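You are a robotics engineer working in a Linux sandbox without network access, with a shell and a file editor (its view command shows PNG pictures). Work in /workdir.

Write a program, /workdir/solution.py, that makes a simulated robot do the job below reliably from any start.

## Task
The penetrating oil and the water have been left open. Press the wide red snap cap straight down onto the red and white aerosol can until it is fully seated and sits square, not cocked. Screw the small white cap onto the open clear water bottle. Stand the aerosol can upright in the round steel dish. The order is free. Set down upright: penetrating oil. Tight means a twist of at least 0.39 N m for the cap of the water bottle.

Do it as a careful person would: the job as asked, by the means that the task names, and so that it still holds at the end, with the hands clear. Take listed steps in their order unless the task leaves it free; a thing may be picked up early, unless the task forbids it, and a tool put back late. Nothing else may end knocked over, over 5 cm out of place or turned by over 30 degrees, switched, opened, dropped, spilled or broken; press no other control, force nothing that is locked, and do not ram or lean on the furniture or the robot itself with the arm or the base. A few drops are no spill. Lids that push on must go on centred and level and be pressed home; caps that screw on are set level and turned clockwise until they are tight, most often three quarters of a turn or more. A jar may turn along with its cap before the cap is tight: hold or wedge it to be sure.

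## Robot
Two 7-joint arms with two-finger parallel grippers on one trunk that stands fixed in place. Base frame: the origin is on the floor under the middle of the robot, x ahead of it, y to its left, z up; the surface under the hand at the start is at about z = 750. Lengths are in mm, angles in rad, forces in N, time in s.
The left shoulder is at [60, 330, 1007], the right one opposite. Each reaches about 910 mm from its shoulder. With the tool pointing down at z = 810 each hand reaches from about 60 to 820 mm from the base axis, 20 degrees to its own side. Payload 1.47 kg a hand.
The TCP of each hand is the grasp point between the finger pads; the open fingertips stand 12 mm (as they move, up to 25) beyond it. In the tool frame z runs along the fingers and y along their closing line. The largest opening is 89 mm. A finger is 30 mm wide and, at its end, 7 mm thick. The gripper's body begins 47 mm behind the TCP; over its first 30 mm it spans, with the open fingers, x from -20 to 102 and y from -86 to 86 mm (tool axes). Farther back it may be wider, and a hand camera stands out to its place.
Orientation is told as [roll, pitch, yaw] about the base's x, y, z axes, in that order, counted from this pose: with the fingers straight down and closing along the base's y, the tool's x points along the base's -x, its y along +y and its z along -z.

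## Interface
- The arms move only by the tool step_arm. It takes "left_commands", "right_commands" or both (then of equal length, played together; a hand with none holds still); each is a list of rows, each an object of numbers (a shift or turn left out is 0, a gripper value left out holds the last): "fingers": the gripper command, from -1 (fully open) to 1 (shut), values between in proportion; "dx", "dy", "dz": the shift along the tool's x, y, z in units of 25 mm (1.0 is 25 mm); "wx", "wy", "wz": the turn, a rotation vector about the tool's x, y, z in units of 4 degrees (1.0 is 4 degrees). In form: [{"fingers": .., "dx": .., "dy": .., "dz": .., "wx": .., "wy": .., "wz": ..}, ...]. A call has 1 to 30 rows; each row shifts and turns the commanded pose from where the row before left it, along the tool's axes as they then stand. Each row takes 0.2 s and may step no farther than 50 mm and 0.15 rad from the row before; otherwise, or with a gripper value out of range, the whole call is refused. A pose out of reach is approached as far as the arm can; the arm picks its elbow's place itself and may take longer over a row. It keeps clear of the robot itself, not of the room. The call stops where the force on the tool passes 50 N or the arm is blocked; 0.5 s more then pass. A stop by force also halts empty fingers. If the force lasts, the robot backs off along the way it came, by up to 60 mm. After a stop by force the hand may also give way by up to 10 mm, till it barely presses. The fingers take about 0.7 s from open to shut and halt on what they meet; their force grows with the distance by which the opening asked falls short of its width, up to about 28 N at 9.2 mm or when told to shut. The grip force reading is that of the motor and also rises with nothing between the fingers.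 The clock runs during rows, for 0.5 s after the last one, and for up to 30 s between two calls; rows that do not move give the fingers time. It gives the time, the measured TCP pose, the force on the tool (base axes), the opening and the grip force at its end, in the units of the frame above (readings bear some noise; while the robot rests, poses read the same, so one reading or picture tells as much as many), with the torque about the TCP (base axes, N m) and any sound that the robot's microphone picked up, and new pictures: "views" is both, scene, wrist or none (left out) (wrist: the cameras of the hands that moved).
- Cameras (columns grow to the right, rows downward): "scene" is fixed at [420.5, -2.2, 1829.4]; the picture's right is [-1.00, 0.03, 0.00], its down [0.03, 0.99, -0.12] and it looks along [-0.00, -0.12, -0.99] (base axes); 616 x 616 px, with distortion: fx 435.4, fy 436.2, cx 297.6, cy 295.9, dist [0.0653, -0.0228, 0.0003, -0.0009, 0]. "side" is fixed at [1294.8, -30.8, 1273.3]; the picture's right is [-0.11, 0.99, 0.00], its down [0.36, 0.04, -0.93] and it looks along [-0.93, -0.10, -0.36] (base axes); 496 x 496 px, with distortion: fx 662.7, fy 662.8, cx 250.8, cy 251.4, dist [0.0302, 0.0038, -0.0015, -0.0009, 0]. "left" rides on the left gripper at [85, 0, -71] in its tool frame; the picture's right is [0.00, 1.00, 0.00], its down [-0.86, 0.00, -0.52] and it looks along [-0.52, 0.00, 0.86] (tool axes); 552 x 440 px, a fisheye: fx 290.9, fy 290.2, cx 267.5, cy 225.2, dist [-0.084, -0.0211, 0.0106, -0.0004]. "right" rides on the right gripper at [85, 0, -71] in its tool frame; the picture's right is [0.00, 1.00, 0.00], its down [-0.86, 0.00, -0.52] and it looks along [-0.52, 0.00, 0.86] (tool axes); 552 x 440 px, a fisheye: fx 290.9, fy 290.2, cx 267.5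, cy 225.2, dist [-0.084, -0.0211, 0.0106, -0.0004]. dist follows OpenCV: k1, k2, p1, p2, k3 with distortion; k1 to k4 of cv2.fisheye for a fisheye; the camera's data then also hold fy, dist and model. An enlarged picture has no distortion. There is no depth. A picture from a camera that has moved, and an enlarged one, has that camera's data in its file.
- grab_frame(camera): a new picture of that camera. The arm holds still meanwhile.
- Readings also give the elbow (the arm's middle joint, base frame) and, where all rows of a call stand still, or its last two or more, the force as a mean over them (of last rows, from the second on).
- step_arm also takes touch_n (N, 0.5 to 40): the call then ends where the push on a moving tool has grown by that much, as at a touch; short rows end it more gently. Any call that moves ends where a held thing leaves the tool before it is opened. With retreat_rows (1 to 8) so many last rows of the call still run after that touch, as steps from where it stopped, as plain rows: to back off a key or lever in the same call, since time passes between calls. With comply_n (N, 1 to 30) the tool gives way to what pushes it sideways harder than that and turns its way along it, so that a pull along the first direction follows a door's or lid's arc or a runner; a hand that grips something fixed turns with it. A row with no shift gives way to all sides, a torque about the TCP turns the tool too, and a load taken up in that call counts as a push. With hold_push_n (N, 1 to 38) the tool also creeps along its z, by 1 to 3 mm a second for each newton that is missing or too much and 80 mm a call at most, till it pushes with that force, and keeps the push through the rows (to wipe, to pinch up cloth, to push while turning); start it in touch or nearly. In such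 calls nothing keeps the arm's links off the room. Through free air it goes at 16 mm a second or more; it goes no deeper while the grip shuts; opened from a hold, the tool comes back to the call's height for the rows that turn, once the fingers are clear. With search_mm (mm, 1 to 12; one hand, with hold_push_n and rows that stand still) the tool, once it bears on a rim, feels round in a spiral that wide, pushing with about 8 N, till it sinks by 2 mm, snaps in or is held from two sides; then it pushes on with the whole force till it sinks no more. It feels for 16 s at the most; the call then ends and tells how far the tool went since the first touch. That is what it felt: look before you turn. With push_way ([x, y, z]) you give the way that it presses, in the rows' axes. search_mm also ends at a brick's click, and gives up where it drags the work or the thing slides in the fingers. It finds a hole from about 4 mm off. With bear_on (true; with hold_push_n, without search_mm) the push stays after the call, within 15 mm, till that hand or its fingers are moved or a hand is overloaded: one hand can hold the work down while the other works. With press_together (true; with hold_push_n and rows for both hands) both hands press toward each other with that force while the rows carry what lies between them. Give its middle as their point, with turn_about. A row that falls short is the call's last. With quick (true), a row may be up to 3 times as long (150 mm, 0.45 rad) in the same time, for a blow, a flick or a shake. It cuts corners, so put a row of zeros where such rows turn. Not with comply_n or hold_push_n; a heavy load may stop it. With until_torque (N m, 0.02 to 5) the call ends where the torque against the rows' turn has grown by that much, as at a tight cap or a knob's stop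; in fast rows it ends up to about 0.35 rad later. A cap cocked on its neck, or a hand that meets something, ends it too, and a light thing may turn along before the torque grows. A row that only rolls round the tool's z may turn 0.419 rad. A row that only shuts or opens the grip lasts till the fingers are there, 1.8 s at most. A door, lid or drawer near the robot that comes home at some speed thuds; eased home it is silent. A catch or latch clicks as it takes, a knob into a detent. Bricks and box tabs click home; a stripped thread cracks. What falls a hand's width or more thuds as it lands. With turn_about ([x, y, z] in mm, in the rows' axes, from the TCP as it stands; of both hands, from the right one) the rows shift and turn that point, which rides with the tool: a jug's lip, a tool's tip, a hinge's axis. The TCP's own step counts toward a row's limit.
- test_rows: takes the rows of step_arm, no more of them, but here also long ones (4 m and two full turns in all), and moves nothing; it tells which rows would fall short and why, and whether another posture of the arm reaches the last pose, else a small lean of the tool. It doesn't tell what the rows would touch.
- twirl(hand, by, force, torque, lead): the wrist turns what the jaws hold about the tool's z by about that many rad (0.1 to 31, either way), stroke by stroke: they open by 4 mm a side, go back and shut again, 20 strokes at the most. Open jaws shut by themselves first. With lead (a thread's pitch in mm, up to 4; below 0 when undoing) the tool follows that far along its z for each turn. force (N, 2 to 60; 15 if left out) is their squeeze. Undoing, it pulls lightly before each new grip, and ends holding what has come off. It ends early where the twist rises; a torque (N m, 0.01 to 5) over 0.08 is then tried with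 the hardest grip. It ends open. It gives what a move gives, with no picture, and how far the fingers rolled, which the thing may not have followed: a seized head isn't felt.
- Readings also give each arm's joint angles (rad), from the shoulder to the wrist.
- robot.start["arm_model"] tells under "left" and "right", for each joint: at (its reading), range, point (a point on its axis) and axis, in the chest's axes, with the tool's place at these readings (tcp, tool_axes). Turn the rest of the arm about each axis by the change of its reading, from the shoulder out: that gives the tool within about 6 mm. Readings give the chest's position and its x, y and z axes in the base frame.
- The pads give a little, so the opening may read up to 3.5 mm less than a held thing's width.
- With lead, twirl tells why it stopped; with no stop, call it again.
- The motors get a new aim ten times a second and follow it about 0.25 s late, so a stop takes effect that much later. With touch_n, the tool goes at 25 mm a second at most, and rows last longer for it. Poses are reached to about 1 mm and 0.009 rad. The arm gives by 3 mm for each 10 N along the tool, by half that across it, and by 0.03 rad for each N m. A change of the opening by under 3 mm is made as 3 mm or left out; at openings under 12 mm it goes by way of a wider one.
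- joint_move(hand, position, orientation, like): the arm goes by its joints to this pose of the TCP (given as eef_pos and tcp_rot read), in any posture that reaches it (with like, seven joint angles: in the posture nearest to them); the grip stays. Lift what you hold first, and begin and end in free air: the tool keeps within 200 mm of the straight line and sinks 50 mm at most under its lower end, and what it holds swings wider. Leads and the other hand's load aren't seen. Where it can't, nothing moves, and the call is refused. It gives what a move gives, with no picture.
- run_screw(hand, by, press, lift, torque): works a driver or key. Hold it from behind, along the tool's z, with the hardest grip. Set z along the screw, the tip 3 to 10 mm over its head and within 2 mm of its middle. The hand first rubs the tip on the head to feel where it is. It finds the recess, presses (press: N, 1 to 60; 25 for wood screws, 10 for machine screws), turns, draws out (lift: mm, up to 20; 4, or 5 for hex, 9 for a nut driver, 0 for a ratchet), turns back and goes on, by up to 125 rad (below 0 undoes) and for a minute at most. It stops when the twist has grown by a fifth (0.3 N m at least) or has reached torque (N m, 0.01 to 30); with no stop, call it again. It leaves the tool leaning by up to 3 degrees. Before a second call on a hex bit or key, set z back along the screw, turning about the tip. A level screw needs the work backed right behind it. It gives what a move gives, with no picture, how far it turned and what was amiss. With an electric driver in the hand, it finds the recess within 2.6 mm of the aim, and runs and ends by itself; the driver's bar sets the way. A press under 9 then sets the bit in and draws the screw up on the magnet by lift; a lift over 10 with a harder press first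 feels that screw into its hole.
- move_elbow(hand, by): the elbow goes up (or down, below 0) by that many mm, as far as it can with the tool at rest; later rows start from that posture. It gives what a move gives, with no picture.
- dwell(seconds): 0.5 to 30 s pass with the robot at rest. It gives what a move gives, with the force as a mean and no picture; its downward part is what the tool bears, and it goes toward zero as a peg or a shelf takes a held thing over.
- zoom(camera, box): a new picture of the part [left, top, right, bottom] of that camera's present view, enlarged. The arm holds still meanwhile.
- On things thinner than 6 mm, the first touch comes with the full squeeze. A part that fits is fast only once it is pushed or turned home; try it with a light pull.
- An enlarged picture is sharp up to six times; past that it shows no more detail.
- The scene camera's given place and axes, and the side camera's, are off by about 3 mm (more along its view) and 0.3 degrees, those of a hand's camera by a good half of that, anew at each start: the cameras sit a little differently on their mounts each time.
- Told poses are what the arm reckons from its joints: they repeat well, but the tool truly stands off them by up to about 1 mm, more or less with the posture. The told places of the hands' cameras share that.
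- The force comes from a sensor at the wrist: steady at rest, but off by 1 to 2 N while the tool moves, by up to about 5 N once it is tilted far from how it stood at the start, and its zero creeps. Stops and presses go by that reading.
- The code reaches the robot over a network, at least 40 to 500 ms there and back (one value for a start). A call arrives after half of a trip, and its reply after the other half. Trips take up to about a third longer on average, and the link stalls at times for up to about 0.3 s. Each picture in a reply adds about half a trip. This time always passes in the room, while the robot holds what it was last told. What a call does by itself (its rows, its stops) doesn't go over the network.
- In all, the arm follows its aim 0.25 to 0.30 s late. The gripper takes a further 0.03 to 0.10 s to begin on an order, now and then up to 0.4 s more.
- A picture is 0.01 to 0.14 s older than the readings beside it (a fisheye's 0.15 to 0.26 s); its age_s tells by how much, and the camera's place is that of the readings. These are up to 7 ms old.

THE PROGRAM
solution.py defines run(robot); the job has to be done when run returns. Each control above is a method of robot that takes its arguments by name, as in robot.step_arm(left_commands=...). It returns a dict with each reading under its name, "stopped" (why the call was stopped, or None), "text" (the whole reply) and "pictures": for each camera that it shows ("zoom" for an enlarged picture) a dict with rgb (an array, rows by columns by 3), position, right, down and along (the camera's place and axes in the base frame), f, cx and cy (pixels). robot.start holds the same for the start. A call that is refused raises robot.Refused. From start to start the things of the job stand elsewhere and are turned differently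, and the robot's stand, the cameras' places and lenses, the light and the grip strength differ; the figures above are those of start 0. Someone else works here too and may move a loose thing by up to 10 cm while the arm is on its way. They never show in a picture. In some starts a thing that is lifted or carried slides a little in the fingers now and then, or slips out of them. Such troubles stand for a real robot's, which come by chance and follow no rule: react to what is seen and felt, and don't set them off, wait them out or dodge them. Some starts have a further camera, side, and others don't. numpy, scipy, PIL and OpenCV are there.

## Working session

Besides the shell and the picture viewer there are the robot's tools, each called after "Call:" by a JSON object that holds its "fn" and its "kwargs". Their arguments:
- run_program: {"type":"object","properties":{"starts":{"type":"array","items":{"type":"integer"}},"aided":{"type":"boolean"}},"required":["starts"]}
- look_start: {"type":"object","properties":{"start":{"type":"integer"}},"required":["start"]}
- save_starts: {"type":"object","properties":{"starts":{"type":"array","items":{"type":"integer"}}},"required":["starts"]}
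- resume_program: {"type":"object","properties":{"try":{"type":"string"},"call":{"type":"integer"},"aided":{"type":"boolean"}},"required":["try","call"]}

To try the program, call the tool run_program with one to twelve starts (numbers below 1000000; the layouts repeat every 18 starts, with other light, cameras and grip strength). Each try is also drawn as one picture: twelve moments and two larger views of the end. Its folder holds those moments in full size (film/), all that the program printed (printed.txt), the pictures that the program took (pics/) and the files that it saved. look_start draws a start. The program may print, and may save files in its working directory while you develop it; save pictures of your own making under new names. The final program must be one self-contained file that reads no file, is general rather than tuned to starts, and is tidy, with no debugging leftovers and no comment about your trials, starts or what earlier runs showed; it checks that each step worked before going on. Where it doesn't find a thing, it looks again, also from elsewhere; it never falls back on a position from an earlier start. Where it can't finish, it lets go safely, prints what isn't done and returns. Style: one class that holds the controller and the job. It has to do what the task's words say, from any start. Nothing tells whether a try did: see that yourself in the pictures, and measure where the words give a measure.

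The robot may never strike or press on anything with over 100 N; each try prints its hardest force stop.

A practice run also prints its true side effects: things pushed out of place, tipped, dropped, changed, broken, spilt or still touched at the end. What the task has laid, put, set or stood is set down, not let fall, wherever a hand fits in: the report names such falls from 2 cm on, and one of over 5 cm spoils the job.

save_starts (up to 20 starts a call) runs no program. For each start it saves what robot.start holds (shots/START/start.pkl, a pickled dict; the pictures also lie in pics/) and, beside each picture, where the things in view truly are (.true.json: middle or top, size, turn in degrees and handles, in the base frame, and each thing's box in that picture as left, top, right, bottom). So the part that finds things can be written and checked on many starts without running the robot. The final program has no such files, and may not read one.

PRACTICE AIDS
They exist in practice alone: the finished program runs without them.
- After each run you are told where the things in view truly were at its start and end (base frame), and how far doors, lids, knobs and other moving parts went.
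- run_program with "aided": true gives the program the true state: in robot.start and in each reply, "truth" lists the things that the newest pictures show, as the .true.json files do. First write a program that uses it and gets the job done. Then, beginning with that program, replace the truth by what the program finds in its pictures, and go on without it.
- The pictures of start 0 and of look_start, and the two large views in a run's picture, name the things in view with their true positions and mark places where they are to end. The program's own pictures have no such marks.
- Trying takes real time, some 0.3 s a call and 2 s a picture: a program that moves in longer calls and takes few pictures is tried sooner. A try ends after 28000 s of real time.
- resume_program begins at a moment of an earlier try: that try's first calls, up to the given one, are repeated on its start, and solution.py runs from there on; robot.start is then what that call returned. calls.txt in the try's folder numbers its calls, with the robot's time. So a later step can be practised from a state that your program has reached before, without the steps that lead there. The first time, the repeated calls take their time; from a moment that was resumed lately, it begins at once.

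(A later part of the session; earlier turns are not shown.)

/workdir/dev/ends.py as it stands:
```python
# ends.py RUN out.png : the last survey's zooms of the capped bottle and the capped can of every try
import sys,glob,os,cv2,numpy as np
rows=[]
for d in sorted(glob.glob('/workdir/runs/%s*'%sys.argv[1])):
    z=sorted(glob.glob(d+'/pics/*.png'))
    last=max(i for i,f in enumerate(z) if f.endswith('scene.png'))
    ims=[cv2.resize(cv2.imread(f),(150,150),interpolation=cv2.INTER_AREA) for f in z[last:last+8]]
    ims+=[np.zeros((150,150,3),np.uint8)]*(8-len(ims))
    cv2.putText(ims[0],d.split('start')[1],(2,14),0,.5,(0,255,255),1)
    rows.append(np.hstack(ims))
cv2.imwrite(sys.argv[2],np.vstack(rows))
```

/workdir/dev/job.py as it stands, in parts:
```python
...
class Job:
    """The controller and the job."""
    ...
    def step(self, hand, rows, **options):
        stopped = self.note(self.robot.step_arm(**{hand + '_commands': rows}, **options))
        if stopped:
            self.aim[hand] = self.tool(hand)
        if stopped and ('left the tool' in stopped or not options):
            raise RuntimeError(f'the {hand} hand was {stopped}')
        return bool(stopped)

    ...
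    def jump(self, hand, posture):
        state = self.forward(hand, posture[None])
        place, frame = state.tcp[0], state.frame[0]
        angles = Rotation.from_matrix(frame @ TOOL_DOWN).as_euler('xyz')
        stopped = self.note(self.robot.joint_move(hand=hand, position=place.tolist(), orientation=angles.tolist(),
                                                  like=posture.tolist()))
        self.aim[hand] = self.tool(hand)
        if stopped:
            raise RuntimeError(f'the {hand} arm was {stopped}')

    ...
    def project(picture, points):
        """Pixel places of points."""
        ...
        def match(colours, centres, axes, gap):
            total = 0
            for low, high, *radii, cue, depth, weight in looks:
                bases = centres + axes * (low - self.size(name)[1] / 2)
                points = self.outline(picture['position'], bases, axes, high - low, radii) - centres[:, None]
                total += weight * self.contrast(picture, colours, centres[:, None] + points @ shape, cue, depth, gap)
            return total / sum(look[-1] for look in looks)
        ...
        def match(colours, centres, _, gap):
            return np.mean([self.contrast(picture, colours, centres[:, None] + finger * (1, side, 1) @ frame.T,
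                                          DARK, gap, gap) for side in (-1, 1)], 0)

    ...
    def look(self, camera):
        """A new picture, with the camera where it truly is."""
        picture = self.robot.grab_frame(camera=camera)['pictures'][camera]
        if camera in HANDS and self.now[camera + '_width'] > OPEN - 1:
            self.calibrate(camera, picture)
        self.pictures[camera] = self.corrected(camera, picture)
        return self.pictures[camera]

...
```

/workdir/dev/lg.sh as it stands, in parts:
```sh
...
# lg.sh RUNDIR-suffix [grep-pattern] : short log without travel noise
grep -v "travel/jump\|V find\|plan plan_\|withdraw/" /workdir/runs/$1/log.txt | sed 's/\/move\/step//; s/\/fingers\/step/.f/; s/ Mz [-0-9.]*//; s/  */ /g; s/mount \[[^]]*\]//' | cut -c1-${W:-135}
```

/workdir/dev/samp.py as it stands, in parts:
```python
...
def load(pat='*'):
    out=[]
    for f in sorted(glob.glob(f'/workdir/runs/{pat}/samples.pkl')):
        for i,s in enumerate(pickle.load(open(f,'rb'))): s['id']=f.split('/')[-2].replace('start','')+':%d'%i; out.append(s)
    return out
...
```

Call:
{"fn": "resume_program", "kwargs": {"try": "048_start272", "call": 75, "aided": true}}

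```text
start 272: the program ran to its end; ended at 162 s after 11 calls; force stops 0; side effects: none; picture: runs/051_start272/film.png
truly, at the start (base frame, mm): penetrating oil can middle [758.0, -50.0, 831.0], turned -77.0 degrees; bottle of water middle [532.0, 188.0, 844.0], turned -23.0 degrees; nipple dish top [470.0, -75.0, 764.0], turned 20.0 degrees; steel parts dish middle [470.0, -75.0, 771.0], turned 20.0 degrees; lid middle [720.0, -140.0, 773.0], turned -90.0 degrees; cap of the water bottle middle [660.0, -20.0, 758.0], turned -90.0 degrees
truly, at the end (base frame, mm): penetrating oil can middle [758.0, -50.0, 831.0], turned -77.0 degrees; bottle of water middle [533.0, 188.0, 844.0], turned -25.0 degrees; nipple dish top [470.0, -75.0, 764.0], turned 20.0 degrees; cap of the water bottle middle [533.0, 188.0, 934.0], turned 6.0 degrees
truly, parts that move: spoke 5 anticlockwise of the valve hole turns from 0 (shut) to 25 (open) degrees: 0 at the start, 0 to 0 on the way, 0 at the end; spoke 3 anticlockwise of the valve hole turns from 0 (shut) to 25 (open) degrees: -0 at the start, -0 to -0 on the way, -0 at the end; spoke 4 anticlockwise of the valve hole turns from 0 (shut) to 25 (open) degrees: -0 at the start, -0 to -0 on the way, -0 at the end; spoke 6 anticlockwise of the valve hole turns from 0 (shut) to 25 (open) degrees: -0 at the start, -0 to -0 on the way, -0 at the end; spoke 2 anticlockwise of the valve hole turns from 0 (shut) to 25 (open) degrees: -0 at the start, -0 to -0 on the way, -0 at the end; spoke 7 anticlockwise of the valve hole turns from 0 (shut) to 25 (open) degrees: 0 at the start, 0 to 0 on the way, 0 at the end; spoke 8 anticlockwise of the valve hole turns from 0 (shut) to 25 (open) degrees: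 0 at the start, 0 to 0 on the way, 0 at the end; spoke 9 anticlockwise of the valve hole turns from 0 (shut) to 25 (open) degrees: 0 at the start, 0 to 0 on the way, 0 at the end
[145] forced refusal
[145] forced refusal
[145] forced refusal
[146] the other arm is over the right hand
[146] forced refusal
```

```bash
cd /workdir; cp dev/job_v6.py solution.py; cut -c1-170 runs/051_start272/log.txt
```

```text
resumed ['arm_model', 'chest axes', 'chest position', 'clock', "left joints allow a turn about the tool's z of", 'left_eef_pos', 'left_elbow', 'left_finger_force', 'left_
1 [143.6] withdraw/fingers/step l [532.7, 188.2, 956.8] F [-0.1, -0.5, -0.1] Mz 0.0 w 88.4 0.0  
        ~ bottle [533, 188, 844] 0 -25
        ~ cap [533, 188, 934] 0 6
   V lift gaps [ 6.  8.  9. 11. 13. 14. 16. 18. 20. 22. 24. 26.]
2 [144.9] attempt/move/step l [532.4, 187.9, 985.9] F [-0.1, -0.5, 0.4] Mz -0.01 w 88.4 0.0  
!! forced refusal
!! forced refusal
!! forced refusal
3 [146.0] withdraw/fingers/step r [528.0, 187.2, 861.7] F [0.2, 0.1, 1.0] Mz -0.03 w 88.8 0.2  
   V lift gaps [ 26.  13.   4.   2.   1.  -7. -13. -15. -21. -22. -25. -14.]
!! the other arm is over the right hand
!! forced refusal
4 [149.0] withdraw/travel/jump l [566.5, 134.9, 1276.4] F [-0.1, -1.4, 0.9] Mz 0.13 w 88.4 0.0  
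5 [151.2] withdraw/travel/jump l [484.6, 366.1, 1213.1] F [0.1, -1.1, 0.2] Mz 0.04 w 88.4 0.2  
6 [152.6] withdraw/travel/jump l [309.7, 519.5, 1136.9] F [0.0, -0.4, 0.3] Mz 0.0 w 88.4 0.0  
7 [154.2] attempt/move/step r [527.4, 187.2, 902.3] F [0.2, 0.4, 0.9] Mz -0.07 w 88.8 0.0  
8 [155.9] attempt/move/step r [527.5, 187.2, 1050.2] F [0.2, 0.0, 0.7] Mz -0.03 w 88.8 0.1  
9 [158.8] withdraw/travel/jump r [581.4, -351.4, 1140.7] F [0.0, 0.2, 0.3] Mz -0.03 w 88.8 0.0  
10 [160.7] withdraw/travel/jump r [310.5, -518.2, 1137.6] F [0.2, -0.5, 0.4] Mz -0.01 w 88.8 0.1  
11 [162.4] withdraw/travel/jump r [309.6, -520.3, 1137.5] F [0.3, -0.3, 0.5] Mz 0.0 w 88.8 0.1  
```

```bash
cd /workdir; python3 - <<'E'
import glob,re
n=0
for f in sorted(glob.glob('runs/0[234]*/log.txt')):
    L=open(f).read().split('\n'); cur=None
    for i,l in enumerate(L):
        m=re.search(r'V fetch (.*?) (left|right).* lift (\d+)',l)
        if m: cur=(m.group(1),int(m.group(3)),i); n+=cur[0]=='capped can' and 55<cur[1]<64
        if l.startswith('!!') and cur and cur[0]=='capped can' and ('left the tool' in l or 'not hold' in l):
            last=[x for x in L[cur[2]:i] if re.match(r'\d+ \[',x)][-1]
            can=[x.strip() for x in L[cur[2]:i+45] if '~ can' in x]
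            sv=next((x for x in L[i:] if 'V survey' in x),'')
            print(f.split('/')[1],'lift',cur[1],last.split()[2],'|',can[-1:] ,'|',re.findall(r'capped can\S*( \S+\])?',sv), 'lying' if re.search(r'capped can\(.*?\)[\d.]+\[',sv) else '' if 'capped can' in sv else 'gone'); cur=None
print('dish carries',n)
E
```

```text
031_start235 lift 62 fetch/move/step | ['~ can [454, -149, 845] 0 -32'] | [''] 
040_start253 lift 62 fetch/move/step | ['~ can [245, 1746, 33] 90 -90'] | [] gone
040_start257 lift 62 fetch/move/step | ['~ can [444, -160, 845] 0 135'] | [''] 
046_start265 lift 62 set_onto/move/step | ['~ can [336, -465, 33] 90 -38'] | [] gone
dish carries 55
```

```bash
cd /workdir; for r in 031_start235 040_start253 040_start257; do echo == $r; grep -n "lift 62" runs/$r/log.txt | head -1 | cut -d: -f1 | { read n; tail -n +$n runs/$r/log.txt | grep -v "travel/\|V find\|withdraw/" | head -14 | sed 's/ Mz [-0-9.]*//; s/  */ /g' | cut -c1-175; }; done
```

```text
== 031_start235
 V fetch capped can left 3.4 [-107. 0.] > [-115. 0.] [528. 31.] > [ 451. -148.] lift 62
133 [221.8] fetch/fingers/step l [309.9, 520.4, 1137.1] F [0.2, 0.3, -0.2] w 88.5 0.1 
 V inspect left capped can 0.73 err [0.3, -2.2, 7.0] miss [ 1.26 -2.94 0. ] mount [ 0.21 -0.39 1.2 ] #24
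138 [230.0] fetch/move/step l [529.5, 27.1, 981.7] F [-0.1, 0.4, -0.1] w 88.5 0.0 
139 [234.5] creep/move/step l [528.6, 27.2, 885.3] F [-0.1, 0.5, 0.1] w 88.5 0.0 
140 [235.9] grip/fingers/step l [529.0, 27.0, 886.3] F [0.1, 0.5, -0.1] w 66.1 27.4 
 ~ can [530, 30, 831] 0 2
 ~ lid [530, 30, 903] 0 -45
141 [237.7] fetch/move/step l [499.5, -47.3, 948.7] F [0.0, 0.0, -0.3] w 54.2 0.0 stopped in row 4 (left hand): the held thing left the tool; the commanded pose is now the mea
 ~ can [541, 21, 831] 1 -24
 ~ lid [540, 21, 903] 1 -71
!! the left hand was stopped in row 4 (left hand): the held thing left the tool; the commanded pose is now the measured one
!! the left hand does not hold the capped can
 ~ can [541, 20, 831] 0 -24
== 040_start253
 V fetch capped can right 4.0 [-52. 0.] > [-64. 0.] [527. 33.] > [ 497. -202.] lift 62
251 [482.7] fetch/fingers/step r [309.4, -520.2, 1136.8] F [0.3, -1.0, 0.5] w 88.8 0.1 
 V inspect right capped can 0.74 err [0.7, -2.2, 7.0] miss [ 0.66 -2.1 0. ] mount [ 2.56 -1.68 -1.17] #50
257 [493.8] fetch/move/step r [527.2, 32.1, 979.8] F [0.2, -1.2, 0.3] w 88.8 0.1 
258 [498.6] creep/move/step r [527.6, 32.1, 885.2] F [0.0, -1.2, 0.7] w 88.8 0.1 
259 [500.1] grip/fingers/step r [527.4, 32.4, 885.9] F [0.0, -0.9, 1.9] w 65.9 27.3 
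 ~ can [527, 32, 831] 0 3
 ~ lid [527, 32, 903] 0 -74
260 [501.9] fetch/move/step r [484.0, -37.3, 945.8] F [0.2, -1.1, 0.3] w 54.0 0.1 stopped in row 5 (right hand): the held thing left the tool; the commanded pose is now the me
 ~ can [457, -18, 811] 68 -17
 ~ lid [405, -59, 838] 68 -58
!! the right hand was stopped in row 5 (right hand): the held thing left the tool; the commanded pose is now the measured one
!! the right hand does not hold the capped can
 ~ can [360, 149, 783] 90 -57
== 040_start257
 V fetch capped can left 3.3 [-115. 0.] > [-120. 0.] [557. -38.] > [ 442. -163.] lift 62
213 [381.9] fetch/fingers/step l [310.4, 520.1, 1136.5] F [0.3, 0.1, 0.0] w 88.7 0.0 
 V inspect left capped can 0.68 err [-1.1, -0.4, 7.0] miss [ 6.26 -49.56 0. ] mount [-0.8 -1.01 -1.72] #57
!! the capped can has been moved
219 [389.7] attempt/move/step l [556.7, -36.9, 986.5] F [0.5, 0.0, -0.6] w 88.7 0.2 
 V survey dish(441,-163)0.85 capped bottle(450,87)0.83 capped can(563,-87)0.76
!! stale dish 70 at 134
 V fetch capped can right 3.6 [162. 0.] > [166. 0.] [564. -87.] > [ 393. -113.] lift 62
231 [405.9] fetch/fingers/step r [310.4, -519.8, 1137.0] F [-0.1, -0.2, 0.0] w 88.7 0.1 
 V inspect right capped can 0.62 err [-0.8, 0.1, 7.0] miss [-0.3 0.48 0. ] mount [1.53 0.15 2.73] #62
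238 [416.2] fetch/move/step r [563.3, -87.3, 980.9] F [-0.3, -0.3, 0.2] w 88.7 0.0 
239 [420.9] creep/move/step r [563.3, -87.1, 885.2] F [-0.2, -0.1, 0.3] w 88.7 0.0 
240 [422.2] grip/fingers/step r [563.4, -86.7, 885.7] F [0.1, 0.4, 0.2] w 66.8 27.2 
241 [424.2] fetch/move/step r [504.3, -142.2, 948.0] F [0.1, -0.1, -2.9] w 66.4 27.6 
```

```bash
cd /workdir; diff dev/job_v6.py dev/job.py; cp dev/job.py solution.py; cp dev/job.py dev/job_v7.py
```

```text
376c376
<         The path's poses: entry, hover, grasp, lifted, raised, beside the goal, over it, goal, exit.
---
>         The path's poses: entry, hover, grasp, lifted, raised, aside from the goal, over it, goal, exit.
382c382
<         beside = over - aside * np.c_[self.bearing(over[:, 3]), np.zeros((len(over), 2))]
---
>         beside = over + aside
410,411c410,411
<     def plan_onto(self, name, support, aside, steep, **options):
<         """The best way to set a thing on its support."""
---
>     def plan_onto(self, name, support, short, steep, **options):
>         """The best way to set a thing on its support, with a halt that far short of it."""
415a416
>         aside = -short * np.c_[self.bearing(goals[:, 3]), np.zeros((len(goals), 2))]
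440a442,448
>     def track_cost(self, name, bends, spots):
>         """The cost of ways to the spots for the clutter that a thing would sweep if it sagged to the table."""
>         tracks = self.between(np.stack(np.broadcast_arrays(self.foot(name), bends, spots), 1), 15, 1)
>         room = self.free_room(tracks[..., 0], tracks[..., 1]) - self.size(name)[0]
>         swept = np.clip(1 - room / 35, 0, 1.5) ** 2
>         return np.sum(swept[:, 1:] * np.linalg.norm(np.diff(tracks, axis=1), axis=2), 1) / 6
> 
442,443c450,451
<         """The best way to set a thing on a bare spot."""
<         grasps, costs = self.grasps(name, 1500)
---
>         """The best way to set a thing on a bare spot, straight or with a bend half way."""
>         grasps, costs = self.grasps(name, 3000)
445c453
<         lifts = self.random.choice((18, 18, 65, 205), len(grasps))
---
>         lifts = self.random.choice((18, 18, 18, 65, 205), len(grasps))
447c455,458
<         return self.plan_carry(name, grasps, goals, lifts, costs + spot_costs + lifts / 25)
---
>         swerve = np.cross(spots - self.foot(name), UP) * self.random.uniform(-0.3, 0.3, (len(spots), 1))
>         costs += spot_costs + lifts / 25 + self.track_cost(name, (spots + self.foot(name)) / 2 + swerve, spots)
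>         aside = (grasps - goals) * (1 - RISE) / 2 + np.c_[swerve, np.zeros((len(swerve), 2))]
>         return self.plan_carry(name, grasps, goals, lifts, costs, aside=aside)
642a654,656
>             gaps = self.ball_gap(balls + np.linspace(0, height, 12)[:, None, None] * np.r_[UP, 0], self.other_arm(hand))
>             if gaps.min() < min(gaps[0] - 5, 5):
>                 raise RuntimeError(f'the other arm is over the {hand} hand')
652c666
<         cleared = self.attempt(self.withdraw, first)
---
>         cleared = any(self.attempt(self.withdraw, first) for _ in range(3))
676c690
<         """Take the plan's thing and bring it beside its goal."""
---
>         """Take the plan's thing and bring it to the place aside from its goal."""
751a766
>         self.move(plan.hand, plan.path[6], **GENTLY)
```

Call:
{"fn": "run_program", "kwargs": {"starts": [282,283,284,285,286,287,288,289,290,291,292,299]}}

```text
start 282: the program ran to its end; ended at 293 s after 186 calls; force stops 0; side effects: none; picture: runs/052_start282/film.png
truly, at the start (base frame, mm): penetrating oil can middle [784.0, -19.0, 831.0], turned -38.0 degrees; bottle of water middle [299.0, 122.0, 844.0], turned 178.0 degrees; nipple dish top [273.0, -110.0, 764.0], turned -124.0 degrees; steel parts dish middle [273.0, -110.0, 771.0], turned -124.0 degrees; lid middle [520.0, -40.0, 773.0], turned -90.0 degrees; spanner middle [535.0, -200.0, 754.0], turned -78.0 degrees; cap of the water bottle middle [460.0, 80.0, 758.0], turned -90.0 degrees; spoke nipple middle [594.0, 376.0, 878.0], turned 31.0 degrees; spoke nipple middle [619.0, 350.0, 875.0], turned 34.0 degrees; spoke nipple middle [575.0, 406.0, 878.0], turned 32.0 degrees; axle nut middle [640.0, -135.0, 754.0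], turned -90.0 degrees; spoke nipple middle [648.0, 331.0, 870.0], turned 22.0 degrees
truly, at the end (base frame, mm): penetrating oil can middle [273.0, -113.0, 845.0], turned -6.0 degrees; bottle of water middle [299.0, 122.0, 844.0], turned 178.0 degrees; nipple dish top [273.0, -110.0, 764.0], turned -124.0 degrees; spoke nipple middle [563.0, 440.0, 876.0], turned 37.0 degrees; spoke nipple middle [575.0, 406.0, 878.0], turned 32.0 degrees; spoke nipple middle [594.0, 376.0, 878.0], turned 31.0 degrees; spoke 4 anticlockwise of the valve hole middle [628.0, 467.0, 867.0], turned to -0.0 degrees (shut 0.0, open 25.0); spoke 2 anticlockwise of the valve hole middle [627.0, 483.0, 862.0], turned to -0.0 degrees (shut 0.0, open 25.0); spoke 3 anticlockwise of the valve hole middle [621.0, 458.0, 842.0], turned to -0.0 degrees (shut 0.0, open 25.0); spoke 5 anticlockwise of the valve hole middle [624.0, 442.0, 842.0], turned to 0.0 degrees (shut 0.0, open 25.0); spoke nipple middle [619.0, 350.0, 875.0], turned 34.0 degrees; kitchen scale tare button middle [544.0, -475.0, 769.0], slid to -0.0 (shut 0.0, open 2.0); cap of the water bottle middle [299.0, 122.0, 934.0], turned 24.0 degrees; spoke 1 anticlockwise of the valve hole middle [633.0, 519.0, 825.0], turned to -0.0 degrees (shut 0.0, open 25.0)
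truly, parts that move: spoke 6 anticlockwise of the valve hole turns from 0 (shut) to 25 (open) degrees: -0 at the start, -0 to -0 on the way, -0 at the end; spoke 8 anticlockwise of the valve hole turns from 0 (shut) to 25 (open) degrees: 0 at the start, 0 to 0 on the way, 0 at the end; spoke 4 anticlockwise of the valve hole turns from 0 (shut) to 25 (open) degrees: -0 at the start, -0 to -0 on the way, -0 at the end; spoke 2 anticlockwise of the valve hole turns from 0 (shut) to 25 (open) degrees: -0 at the start, -0 to -0 on the way, -0 at the end; spoke 5 anticlockwise of the valve hole turns from 0 (shut) to 25 (open) degrees: 0 at the start, 0 to 0 on the way, 0 at the end; spoke 3 anticlockwise of the valve hole turns from 0 (shut) to 25 (open) degrees: -0 at the start, -0 to -0 on the way, -0 at the end; kitchen scale tare button slides from 0 (shut) to 2 (open) mm: -0 at the start, -0 to -0 on the way, -0 at the end; spoke 1 anticlockwise of the valve hole turns from 0 (shut) to 25 (open) degrees: -0 at the start, -0 to -0 on the way, -0 at the end

start 283: the program ran to its end; ended at 379 s after 194 calls; force stops 0; side effects: none; picture: runs/052_start283/film.png
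truly, at the start (base frame, mm): penetrating oil can middle [678.0, 9.0, 831.0], turned 100.0 degrees; bottle of water middle [507.0, 304.0, 844.0], turned -168.0 degrees; nipple dish top [413.0, -32.0, 764.0], turned -67.0 degrees; steel parts dish middle [413.0, -32.0, 771.0], turned -67.0 degrees
truly, at the end (base frame, mm): penetrating oil can middle [415.0, -31.0, 845.0], turned 89.0 degrees; bottle of water middle [507.0, 304.0, 844.0], turned -167.0 degrees; nipple dish top [413.0, -32.0, 764.0], turned -67.0 degrees; cap of the water bottle middle [507.0, 304.0, 934.0], turned 23.0 degrees
truly, parts that move: spoke 4 anticlockwise of the valve hole turns from 0 (shut) to 25 (open) degrees: -0 at the start, -0 to -0 on the way, -0 at the end; kitchen scale tare button slides from 0 (shut) to 2 (open) mm: -0 at the start, -0 to -0 on the way, -0 at the end; degreaser spray trigger turns from 0 (shut) to 20 (open) degrees: -0 at the start, -0 to -0 on the way, -0 at the end; spoke 5 anticlockwise of the valve hole turns from 0 (shut) to 25 (open) degrees: 0 at the start, 0 to 0 on the way, 0 at the end; spoke 3 anticlockwise of the valve hole turns from 0 (shut) to 25 (open) degrees: -0 at the start, -0 to -0 on the way, -0 at the end; spoke 6 anticlockwise of the valve hole turns from 0 (shut) to 25 (open) degrees: -0 at the start, -0 to -0 on the way, -0 at the end; spoke 2 anticlockwise of the valve hole turns from 0 (shut) to 25 (open) degrees: -0 at the start, -0 to -0 on the way, -0 at the end; spoke 7 anticlockwise of the valve hole turns from 0 (shut) to 25 (open) degrees: 0 at the start, 0 to 0 on the way, 0 at the end

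start 284: the program ran to its end; ended at 283 s after 187 calls; force stops 0; side effects: none; picture: runs/052_start284/film.png
truly, at the start (base frame, mm): penetrating oil can middle [759.0, -137.0, 831.0], turned 19.0 degrees; bottle of water middle [443.0, 68.0, 844.0], turned -131.0 degrees; nipple dish top [451.0, -120.0, 764.0], turned 79.0 degrees; steel parts dish middle [451.0, -120.0, 771.0], turned 79.0 degrees; cap of the water bottle middle [610.0, -20.0, 758.0], turned -90.0 degrees
truly, at the end (base frame, mm): penetrating oil can middle [451.0, -120.0, 845.0], turned 33.0 degrees; bottle of water middle [443.0, 67.0, 844.0], turned -132.0 degrees; nipple dish top [451.0, -120.0, 764.0], turned 79.0 degrees
truly, parts that move: spoke 4 anticlockwise of the valve hole turns from 0 (shut) to 25 (open) degrees: -0 at the start, -0 to -0 on the way, -0 at the end; spoke 2 anticlockwise of the valve hole turns from 0 (shut) to 25 (open) degrees: -0 at the start, -0 to -0 on the way, -0 at the end; spoke 3 anticlockwise of the valve hole turns from 0 (shut) to 25 (open) degrees: -0 at the start, -0 to -0 on the way, -0 at the end; spoke 5 anticlockwise of the valve hole turns from 0 (shut) to 25 (open) degrees: 0 at the start, 0 to 0 on the way, 0 at the end; spoke 7 anticlockwise of the valve hole turns from 0 (shut) to 25 (open) degrees: 0 at the start, 0 to 0 on the way, 0 at the end; spoke 6 anticlockwise of the valve hole turns from 0 (shut) to 25 (open) degrees: -0 at the start, -0 to -0 on the way, -0 at the end; spoke 8 anticlockwise of the valve hole turns from 0 (shut) to 25 (open) degrees: 0 at the start, 0 to 0 on the way, 0 at the end; spoke 9 anticlockwise of the valve hole turns from 0 (shut) to 25 (open) degrees: 0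 at the start, 0 to 0 on the way, 0 at the end

start 285: the program ran to its end; ended at 482 s after 302 calls; force stops 0; side effects: axle nut was pushed out of place; picture: runs/052_start285/film.png
truly, at the start (base frame, mm): penetrating oil can middle [821.0, -111.0, 831.0], turned -150.0 degrees; bottle of water middle [267.0, 81.0, 844.0], turned 139.0 degrees; nipple dish top [336.0, -123.0, 764.0], turned 88.0 degrees; lid middle [520.0, -140.0, 773.0], turned -90.0 degrees; steel parts dish middle [336.0, -123.0, 771.0], turned 88.0 degrees; spanner middle [535.0, -300.0, 754.0], turned -78.0 degrees; cap of the water bottle middle [460.0, -20.0, 758.0], turned -90.0 degrees; axle nut middle [640.0, -235.0, 754.0], turned -90.0 degrees; spoke nipple middle [558.0, 374.0, 870.0], turned 27.0 degrees
truly, at the end (base frame, mm): penetrating oil can middle [336.0, -124.0, 845.0], turned 125.0 degrees; bottle of water middle [265.0, 82.0, 844.0], turned 136.0 degrees; nipple dish top [336.0, -123.0, 764.0], turned 88.0 degrees; spoke nipple middle [561.0, 409.0, 863.0], turned 42.0 degrees; spoke nipple middle [558.0, 374.0, 870.0], turned 27.0 degrees; spoke nipple middle [572.0, 442.0, 853.0], turned 23.0 degrees; kitchen scale tare button middle [544.0, -575.0, 769.0], slid to -0.0 (shut 0.0, open 2.0); spoke 2 anticlockwise of the valve hole middle [627.0, 383.0, 862.0], turned to -0.0 degrees (shut 0.0, open 25.0); spoke 4 anticlockwise of the valve hole middle [628.0, 367.0, 867.0], turned to -0.0 degrees (shut 0.0, open 25.0)
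truly, parts that move: spoke 6 anticlockwise of the valve hole turns from 0 (shut) to 25 (open) degrees: -0 at the start, -0 to -0 on the way, -0 at the end; spoke 4 anticlockwise of the valve hole turns from 0 (shut) to 25 (open) degrees: -0 at the start, -0 to -0 on the way, -0 at the end; spoke 8 anticlockwise of the valve hole turns from 0 (shut) to 25 (open) degrees: 0 at the start, 0 to 0 on the way, 0 at the end; spoke 5 anticlockwise of the valve hole turns from 0 (shut) to 25 (open) degrees: 0 at the start, 0 to 0 on the way, 0 at the end; spoke 2 anticlockwise of the valve hole turns from 0 (shut) to 25 (open) degrees: -0 at the start, -0 to -0 on the way, -0 at the end; spoke 3 anticlockwise of the valve hole turns from 0 (shut) to 25 (open) degrees: -0 at the start, -0 to -0 on the way, -0 at the end; spoke 7 anticlockwise of the valve hole turns from 0 (shut) to 25 (open) degrees: 0 at the start, 0 to 0 on the way, 0 at the end; spoke 28 anticlockwise of the valve hole turns from 0 (shut) to 25 (open) degrees: -0 at the start, -0 to -0 on the way, -0 at the end
the right hand was stopped in row 20 (right hand): the held thing left the tool; the commanded pose is now the measured one
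the right hand does not hold the lid
the right hand was stopped in row 4 (right hand): the held thing left the tool; the commanded pose is now the measured one
the right hand does not hold the capped can

start 286: the program ran to its end; ended at 310 s after 194 calls; force stops 0; side effects: none; picture: runs/052_start286/film.png
truly, at the start (base frame, mm): penetrating oil can middle [780.0, -83.0, 831.0], turned -30.0 degrees; bottle of water middle [537.0, 133.0, 844.0], turned -64.0 degrees; nipple dish top [472.0, -100.0, 764.0], turned 164.0 degrees; steel parts dish middle [472.0, -100.0, 771.0], turned 164.0 degrees
truly, at the end (base frame, mm): penetrating oil can middle [472.0, -99.0, 845.0], turned -63.0 degrees; bottle of water middle [537.0, 133.0, 844.0], turned -66.0 degrees; nipple dish top [472.0, -100.0, 764.0], turned 164.0 degrees
truly, parts that move: kitchen scale tare button slides from 0 (shut) to 2 (open) mm: -0 at the start, -0 to -0 on the way, -0 at the end; spoke 6 anticlockwise of the valve hole turns from 0 (shut) to 25 (open) degrees: -0 at the start, -0 to -0 on the way, -0 at the end; spoke 5 anticlockwise of the valve hole turns from 0 (shut) to 25 (open) degrees: 0 at the start, 0 to 0 on the way, 0 at the end; spoke 8 anticlockwise of the valve hole turns from 0 (shut) to 25 (open) degrees: 0 at the start, 0 to 0 on the way, 0 at the end; spoke 3 anticlockwise of the valve hole turns from 0 (shut) to 25 (open) degrees: -0 at the start, -0 to -0 on the way, -0 at the end; spoke 4 anticlockwise of the valve hole turns from 0 (shut) to 25 (open) degrees: -0 at the start, -0 to -0 on the way, -0 at the end; spoke 2 anticlockwise of the valve hole turns from 0 (shut) to 25 (open) degrees: -0 at the start, -0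 to -0 on the way, -0 at the end; spoke 7 anticlockwise of the valve hole turns from 0 (shut) to 25 (open) degrees: 0 at the start, 0 to 0 on the way, 0 at the end

start 287: the program ran to its end; ended at 396 s after 247 calls; force stops 0; side effects: none; picture: runs/052_start287/film.png
truly, at the start (base frame, mm): penetrating oil can middle [814.0, -166.0, 831.0], turned -145.0 degrees; bottle of water middle [491.0, 45.0, 844.0], turned 158.0 degrees; nipple dish top [357.0, -201.0, 764.0], turned -89.0 degrees; steel parts dish middle [357.0, -201.0, 771.0], turned -89.0 degrees; cap of the water bottle middle [560.0, 30.0, 758.0], turned -90.0 degrees; spanner middle [635.0, -250.0, 754.0], turned -78.0 degrees; lid middle [620.0, -90.0, 773.0], turned -90.0 degrees; kitchen scale tare button middle [644.0, -525.0, 769.0], slid to -0.0 (shut 0.0, open 2.0)
truly, at the end (base frame, mm): penetrating oil can middle [357.0, -203.0, 845.0], turned -131.0 degrees; bottle of water middle [490.0, 45.0, 844.0], turned 154.0 degrees; nipple dish top [357.0, -201.0, 764.0], turned -89.0 degrees; lid middle [357.0, -203.0, 917.0], turned -74.0 degrees
truly, parts that move: kitchen scale tare button slides from 0 (shut) to 2 (open) mm: -0 at the start, -0 to -0 on the way, -0 at the end; spoke 6 anticlockwise of the valve hole turns from 0 (shut) to 25 (open) degrees: -0 at the start, -0 to -0 on the way, -0 at the end; spoke 4 anticlockwise of the valve hole turns from 0 (shut) to 25 (open) degrees: -0 at the start, -0 to -0 on the way, -0 at the end; spoke 5 anticlockwise of the valve hole turns from 0 (shut) to 25 (open) degrees: 0 at the start, 0 to 0 on the way, 0 at the end; spoke 8 anticlockwise of the valve hole turns from 0 (shut) to 25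 (open) degrees: 0 at the start, 0 to 0 on the way, 0 at the end; spoke 3 anticlockwise of the valve hole turns from 0 (shut) to 25 (open) degrees: -0 at the start, -0 to -0 on the way, -0 at the end; spoke 2 anticlockwise of the valve hole turns from 0 (shut) to 25 (open) degrees: -0 at the start, -0 to -0 on the way, -0 at the end; spoke 7 anticlockwise of the valve hole turns from 0 (shut) to 25 (open) degrees: 0 at the start, 0 to 0 on the way, 0 at the end

start 288: the program ran to its end; ended at 339 s after 190 calls; force stops 0; side effects: none; picture: runs/052_start288/film.png
truly, at the start (base frame, mm): penetrating oil can middle [791.0, -176.0, 831.0], turned 106.0 degrees; bottle of water middle [397.0, 17.0, 844.0], turned 19.0 degrees; nipple dish top [392.0, -219.0, 764.0], turned -41.0 degrees; cap of the water bottle middle [560.0, -20.0, 758.0], turned -90.0 degrees; steel parts dish middle [392.0, -219.0, 771.0], turned -41.0 degrees; spoke nipple middle [675.0, 306.0, 878.0], turned 32.0 degrees; spoke nipple middle [694.0, 276.0, 878.0], turned 31.0 degrees; spoke nipple middle [663.0, 340.0, 876.0], turned 37.0 degrees; spoke nipple middle [719.0, 250.0, 875.0], turned 34.0 degrees; spoke nipple middle [658.0, 374.0, 870.0], turned 27.0 degrees; spoke nipple middle [748.0, 231.0, 870.0], turned 22.0 degrees
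truly, at the end (base frame, mm): penetrating oil can middle [392.0, -217.0, 845.0], turned 137.0 degrees; bottle of water middle [398.0, 16.0, 844.0], turned 18.0 degrees; nipple dish top [392.0, -219.0, 764.0], turned -41.0 degrees; lid middle [392.0, -217.0, 917.0], turned -59.0 degrees
truly, parts that move: spoke 4 anticlockwise of the valve hole turns from 0 (shut) to 25 (open) degrees: -0 at the start, -0 to -0 on the way, -0 at the end; spoke 5 anticlockwise of the valve hole turns from 0 (shut) to 25 (open) degrees: 0 at the start, 0 to 0 on the way, 0 at the end; spoke 3 anticlockwise of the valve hole turns from 0 (shut) to 25 (open) degrees: -0 at the start, -0 to -0 on the way, -0 at the end; spoke 6 anticlockwise of the valve hole turns from 0 (shut) to 25 (open) degrees: -0 at the start, -0 to -0 on the way, -0 at the end; spoke 2 anticlockwise of the valve hole turns from 0 (shut) to 25 (open) degrees: -0 at the start, -0 to -0 on the way, -0 at the end; spoke 8 anticlockwise of the valve hole turns from 0 (shut) to 25 (open) degrees: 0 at the start, 0 to 0 on the way, 0 at the end; spoke 1 anticlockwise of the valve hole turns from 0 (shut) to 25 (open) degrees: -0 at the start, -0 to -0 on the way, -0 at the end; kitchen scale tare button slides from 0 (shut) to 2 (open) mm: -0 at the start, -0 to -0 on the way, -0 at the end

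start 289: the program ran to its end; ended at 233 s after 159 calls; force stops 0; side effects: none; picture: runs/052_start289/film.png
truly, at the start (base frame, mm): penetrating oil can middle [531.0, 33.0, 831.0], turned 2.0 degrees; bottle of water middle [512.0, 126.0, 844.0], turned 126.0 degrees; nipple dish top [451.0, -148.0, 764.0], turned 172.0 degrees; steel parts dish middle [451.0, -148.0, 771.0], turned 172.0 degrees; cap of the water bottle middle [610.0, 80.0, 758.0], turned -90.0 degrees
truly, at the end (base frame, mm): penetrating oil can middle [454.0, -146.0, 845.0], turned 4.0 degrees; bottle of water middle [514.0, 125.0, 844.0], turned 126.0 degrees; nipple dish top [451.0, -148.0, 764.0], turned 172.0 degrees
truly, parts that move: spoke 2 anticlockwise of the valve hole turns from 0 (shut) to 25 (open) degrees: -0 at the start, -0 to -0 on the way, -0 at the end; spoke 12 anticlockwise of the valve hole turns from 0 (shut) to 25 (open) degrees: 0 at the start, 0 to 0 on the way, 0 at the end; sprockets on the hub turns from 0 (shut) to 360 (open) degrees: -0 at the start, -0 to -0 on the way, -0 at the end

start 290: the program ran to its end; ended at 401 s after 220 calls; force stops 0; side effects: none; picture: runs/052_start290/film.png
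truly, at the start (base frame, mm): penetrating oil can middle [758.0, -50.0, 831.0], turned -77.0 degrees; bottle of water middle [532.0, 188.0, 844.0], turned -23.0 degrees; nipple dish top [470.0, -75.0, 764.0], turned 20.0 degrees; steel parts dish middle [470.0, -75.0, 771.0], turned 20.0 degrees
truly, at the end (base frame, mm): penetrating oil can middle [471.0, -75.0, 845.0], turned -38.0 degrees; bottle of water middle [533.0, 188.0, 844.0], turned -24.0 degrees; nipple dish top [470.0, -75.0, 764.0], turned 20.0 degrees; cap of the water bottle middle [533.0, 188.0, 934.0], turned -15.0 degrees
truly, parts that move: spoke 6 anticlockwise of the valve hole turns from 0 (shut) to 25 (open) degrees: -0 at the start, -0 to -0 on the way, -0 at the end; spoke 7 anticlockwise of the valve hole turns from 0 (shut) to 25 (open) degrees: 0 at the start, 0 to 0 on the way, 0 at the end; spoke 2 anticlockwise of the valve hole turns from 0 (shut) to 25 (open) degrees: -0 at the start, -0 to -0 on the way, -0 at the end; spoke 8 anticlockwise of the valve hole turns from 0 (shut) to 25 (open) degrees: 0 at the start, 0 to 0 on the way, 0 at the end; spoke 9 anticlockwise of the valve hole turns from 0 (shut) to 25 (open) degrees: 0 at the start, 0 to 0 on the way, 0 at the end; spoke 10 anticlockwise of the valve hole turns from 0 (shut) to 25 (open) degrees: 0 at the start, 0 to 0 on the way, 0 at the end; spoke 28 anticlockwise of the valve hole turns from 0 (shut) to 25 (open) degrees: -0 at the start, -0 to -0 on the way, -0 at the end; spoke 5 anticlockwise of the valve hole turns from 0 (shut) to 25 (open) degrees: 0 at the start, 0 to 0 on the way, 0 at the end
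the right hand was stopped in row 9 (right hand): the held thing left the tool; the commanded pose is now the measured one
the right hand does not hold the lid

start 291: the program ran to its end; ended at 293 s after 186 calls; force stops 0; side effects: none; picture: runs/052_start291/film.png
truly, at the start (base frame, mm): penetrating oil can middle [809.0, -124.0, 831.0], turned -120.0 degrees; bottle of water middle [284.0, 55.0, 844.0], turned 173.0 degrees; nipple dish top [370.0, -229.0, 764.0], turned -8.0 degrees; steel parts dish middle [370.0, -229.0, 771.0], turned -8.0 degrees; lid middle [520.0, -140.0, 773.0], turned -90.0 degrees; spoke 8 anticlockwise of the valve hole middle [669.0, 299.0, 868.0], turned to 0.0 degrees (shut 0.0, open 25.0); cap of the water bottle middle [460.0, -20.0, 758.0], turned -90.0 degrees; spoke 6 anticlockwise of the valve hole middle [656.0, 309.0, 867.0], turned to -0.0 degrees (shut 0.0, open 25.0); spanner middle [535.0, -300.0, 754.0], turned -78.0 degrees; spoke 7 anticlockwise of the valve hole middle [665.0, 292.0, 842.0], turned to 0.0 degrees (shut 0.0, open 25.0); spoke 9 anticlockwise of the valve hole middle [678.0, 284.0, 836.0], turned to 0.0 degrees (shut 0.0, open 25.0); spoke 5 anticlockwise of the valve hole middle [624.0, 342.0, 842.0], turned to 0.0 degrees (shut 0.0, open 25.0); spoke 4 anticlockwise of the valve hole middle [628.0, 367.0, 867.0], turned to -0.0 degrees (shut 0.0, open 25.0); spoke 10 anticlockwise of the valve hole middle [728.0, 283.0, 850.0], turned to 0.0 degrees (shut 0.0, open 25.0); spoke 3 anticlockwise of the valve hole middle [621.0, 358.0, 842.0], turned to -0.0 degrees (shut 0.0, open 25.0); spoke 12 anticlockwise of the valve hole middle [744.0, 286.0, 848.0],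 turned to 0.0 degrees (shut 0.0, open 25.0)
truly, at the end (base frame, mm): penetrating oil can middle [371.0, -228.0, 845.0], turned -149.0 degrees; bottle of water middle [285.0, 55.0, 844.0], turned 172.0 degrees; nipple dish top [370.0, -229.0, 764.0], turned -8.0 degrees; lid middle [371.0, -228.0, 917.0], turned -88.0 degrees; kitchen scale tare button middle [544.0, -575.0, 769.0], slid to -0.0 (shut 0.0, open 2.0); spoke 2 anticlockwise of the valve hole middle [627.0, 383.0, 862.0], turned to -0.0 degrees (shut 0.0, open 25.0); spoke 4 anticlockwise of the valve hole middle [628.0, 367.0, 867.0], turned to -0.0 degrees (shut 0.0, open 25.0)
truly, parts that move: spoke 8 anticlockwise of the valve hole turns from 0 (shut) to 25 (open) degrees: 0 at the start, 0 to 0 on the way, 0 at the end; spoke 6 anticlockwise of the valve hole turns from 0 (shut) to 25 (open) degrees: -0 at the start, -0 to -0 on the way, -0 at the end; spoke 7 anticlockwise of the valve hole turns from 0 (shut) to 25 (open) degrees: 0 at the start, 0 to 0 on the way, 0 at the end; spoke 9 anticlockwise of the valve hole turns from 0 (shut) to 25 (open) degrees: 0 at the start, 0 to 0 on the way, 0 at the end; spoke 5 anticlockwise of the valve hole turns from 0 (shut) to 25 (open) degrees: 0 at the start, 0 to 0 on the way, 0 at the end; spoke 4 anticlockwise of the valve hole turns from 0 (shut) to 25 (open) degrees: -0 at the start, -0 to -0 on the way, -0 at the end; spoke 10 anticlockwise of the valve hole turns from 0 (shut) to 25 (open) degrees: 0 at the start, 0 to 0 on the way, 0 at the end; spoke 3 anticlockwise of the valve hole turns from 0 (shut) to 25 (open) degrees: -0 at the start, -0 to -0 on the way, -0 at the end

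start 292: the program ran to its end; ended at 308 s after 172 calls; force stops 0; side effects: none; picture: runs/052_start292/film.png
truly, at the start (base frame, mm): penetrating oil can middle [589.0, -41.0, 831.0], turned -105.0 degrees; bottle of water middle [471.0, 49.0, 844.0], turned -47.0 degrees; nipple dish top [506.0, -216.0, 764.0], turned 109.0 degrees; steel parts dish middle [506.0, -216.0, 771.0], turned 109.0 degrees
truly, at the end (base frame, mm): penetrating oil can middle [508.0, -214.0, 845.0], turned -107.0 degrees; bottle of water middle [471.0, 50.0, 844.0], turned -47.0 degrees; nipple dish top [506.0, -216.0, 764.0], turned 109.0 degrees; lid middle [508.0, -214.0, 917.0], turned -28.0 degrees
truly, parts that move: kitchen scale tare button slides from 0 (shut) to 2 (open) mm: -0 at the start, -0 to -0 on the way, -0 at the end; spoke 6 anticlockwise of the valve hole turns from 0 (shut) to 25 (open) degrees: -0 at the start, -0 to -0 on the way, -0 at the end; spoke 8 anticlockwise of the valve hole turns from 0 (shut) to 25 (open) degrees: 0 at the start, 0 to 0 on the way, 0 at the end; spoke 9 anticlockwise of the valve hole turns from 0 (shut) to 25 (open) degrees: 0 at the start, 0 to 0 on the way, 0 at the end; spoke 4 anticlockwise of the valve hole turns from 0 (shut) to 25 (open) degrees: -0 at the start, -0 to -0 on the way, -0 at the end; spoke 2 anticlockwise of the valve hole turns from 0 (shut) to 25 (open) degrees: -0 at the start, -0 to -0 on the way, -0 at the end; spoke 10 anticlockwise of the valve hole turns from 0 (shut) to 25 (open) degrees: 0 at the start, 0 to 0 on the way, 0 at the end; spoke 12 anticlockwise of the valve hole turns from 0 (shut) to 25 (open) degrees: 0 at the start, 0 to 0 on the way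, 0 at the end
no way is open for the next step

start 299: the program ran to its end; ended at 364 s after 218 calls; force stops 0; side effects: none; picture: runs/052_start299/film.png
truly, at the start (base frame, mm): penetrating oil can middle [779.0, -39.0, 831.0], turned 14.0 degrees; bottle of water middle [542.0, 105.0, 844.0], turned 101.0 degrees; nipple dish top [422.0, -72.0, 764.0], turned -118.0 degrees; steel parts dish middle [422.0, -72.0, 771.0], turned -118.0 degrees; cap of the water bottle middle [610.0, 80.0, 758.0], turned -90.0 degrees; lid middle [670.0, -40.0, 773.0], turned -90.0 degrees
truly, at the end (base frame, mm): penetrating oil can middle [425.0, -71.0, 845.0], turned -2.0 degrees; bottle of water middle [542.0, 105.0, 844.0], turned 101.0 degrees; nipple dish top [422.0, -72.0, 764.0], turned -118.0 degrees
truly, parts that move: kitchen scale tare button slides from 0 (shut) to 2 (open) mm: -0 at the start, -0 to -0 on the way, -0 at the end; spoke 4 anticlockwise of the valve hole turns from 0 (shut) to 25 (open) degrees: -0 at the start, -0 to -0 on the way, -0 at the end; spoke 2 anticlockwise of the valve hole turns from 0 (shut) to 25 (open) degrees: -0 at the start, -0 to -0 on the way, -0 at the end; spoke 5 anticlockwise of the valve hole turns from 0 (shut) to 25 (open) degrees: 0 at the start, 0 to 0 on the way, 0 at the end; spoke 3 anticlockwise of the valve hole turns from 0 (shut) to 25 (open) degrees: -0 at the start, -0 to -0 on the way, -0 at the end; spoke 1 anticlockwise of the valve hole turns from 0 (shut) to 25 (open) degrees: -0 at the start, -0 to -0 on the way, -0 at the end; spoke 6 anticlockwise of the valve hole turns from 0 (shut) to 25 (open) degrees: -0 at the start, -0 to -0 on the way, -0 at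 the end; spoke 8 anticlockwise of the valve hole turns from 0 (shut) to 25 (open) degrees: 0 at the start, 0 to 0 on the way, 0 at the end
```

```bash
cd /workdir; python3 dev/ends.py 052 /tmp/ends.png; python3 -c "
import cv2; i=cv2.imread('/tmp/ends.png'); cv2.imwrite('/tmp/ends.png',cv2.resize(i,None,fx=.75,fy=.75,interpolation=cv2.INTER_AREA))
import glob,numpy as np,json
fs=sorted(glob.glob('runs/052_start285/pics/*_scene.png')); print(fs)
import sys; sys.path.insert(0,'dev'); from job import Job
G=np.stack(np.mgrid[250:950:2,-450:250:2,750:751],-1)[:,:,0]; out=[]
for f in fs[1:]:
    p=json.load(open(f[:-3]+'json')); 
    if 'position' not in p: print(p); break
    im=cv2.remap(cv2.imread(f),Job.project(p,G).astype(np.float32),None,cv2.INTER_CUBIC); im=cv2.convertScaleAbs(im,alpha=110/im.mean()); cv2.putText(im,f[-13:-10],(3,15),0,.5,(255,255,255)); out.append(im)
out+=[out[0]*0]*(-len(out)%4); cv2.imwrite('/tmp/m.png',np.vstack([np.hstack(out[i:i+4]) for i in range(0,len(out),4)]))
"; awk '{printf "%s:%d:%s ", $1,$2,$4}' runs/052_start285/calls.txt | sed 's/step_arm/S/g; s/joint_move/J/g; s/grab_frame/G/g; s/[0-9]*:[0-9]*:zoom //g'
```

```text
['runs/052_start285/pics/000_scene.png', 'runs/052_start285/pics/011_scene.png', 'runs/052_start285/pics/104_scene.png', 'runs/052_start285/pics/131_scene.png', 'runs/052_start285/pics/181_scene.png', 'runs/052_start285/pics/210_scene.png', 'runs/052_start285/pics/239_scene.png', 'runs/052_start285/pics/274_scene.png', 'runs/052_start285/pics/299_scene.png', 'runs/052_start285/pics/331_scene.png']
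1:2:J 2:3:J 3:5:J 4:7:J 5:9:J 6:10:J 7:12:J 8:13:J 9:14:G 19:25:J 20:26:J 21:28:J 22:29:S 23:36:S 24:37:J 25:39:J 26:42:J 27:44:S 28:44:G 29:45:S 30:49:S 31:51:S 32:52:S 33:54:J 34:56:J 35:57:S 36:64:S 37:64:G 38:66:S 39:68:S 40:70:S 41:76:S 42:77:G 45:78:S 46:79:S 47:81:S 48:84:S 49:91:S 50:91:G 52:93:S 53:94:S 54:95:S 55:99:S 56:100:S 57:107:S 58:108:S 59:110:S 60:110:S 61:117:S 62:118:S 63:123:S 64:124:S 65:126:S 66:127:S 67:129:S 68:130:S 69:132:S 70:133:S 71:135:S 72:136:S 73:138:S 74:139:S 75:142:J 76:143:J 77:145:J 78:146:S 79:147:S 80:149:S 81:151:J 82:152:J 83:153:J 84:154:G 93:162:S 94:163:J 95:165:J 96:166:J 97:167:S 98:174:S 99:174:G 100:175:S 101:179:S 102:180:S 103:185:S 104:186:S 105:189:J 106:191:J 107:192:J 108:192:G 117:200:S 118:201:J 119:203:J 120:205:J 121:206:S 122:212:S 123:212:G 124:213:S 125:216:S 126:218:S 127:224:S 128:224:G 129:226:S 130:227:S 131:230:S 132:231:G 133:232:S 134:233:S 135:234:S 136:236:S 137:237:S 138:238:S 139:240:S 140:241:S 141:242:S 142:244:S 143:245:S 144:246:S 145:247:S 146:249:S 147:250:S 148:252:S 149:253:S 150:255:J 151:258:J 152:260:J 153:260:G 160:267:S 161:268:J 162:270:J 163:272:J 164:273:J 165:275:S 166:275:G 167:276:S 168:282:S 169:283:S 170:287:S 171:291:S 172:293:S 173:294:S 174:296:S 175:297:S 176:299:J 177:301:J 178:303:J 179:305:J 180:305:G 188:313:S 189:315:J 190:316:J 191:318:J 192:320:J 193:321:S 194:321:G 195:322:S 196:327:S 197:328:S 198:331:S 199:331:G 200:333:S 201:334:S 202:336:S 203:338:J 204:340:J 205:342:J 206:343:J 207:343:G 220:359:S 221:360:J 222:362:J 223:364:J 224:365:S 225:369:S 226:369:G 227:371:S 228:375:S 229:376:S 230:383:S 231:384:S 232:387:S 233:388:S 234:389:S 235:391:S 236:393:J 237:395:J 238:397:J 239:399:J 240:399:G 248:406:S 249:408:J 250:409:J 251:410:S 252:411:G 253:412:S 254:416:S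 255:418:S 256:420:S 257:422:S 258:424:S 259:425:S 260:427:S 261:428:S 262:430:J 263:431:J 264:431:G 272:438:S 273:439:J 274:441:J 275:443:J 276:445:J 277:447:S 278:447:G 279:448:S 280:453:S 281:454:S 282:457:S 283:457:G 284:459:S 285:460:S 286:463:S 287:464:G 288:465:S 289:466:S 290:467:S 291:470:J 292:472:J 293:474:J 294:476:J 295:476:G 
```

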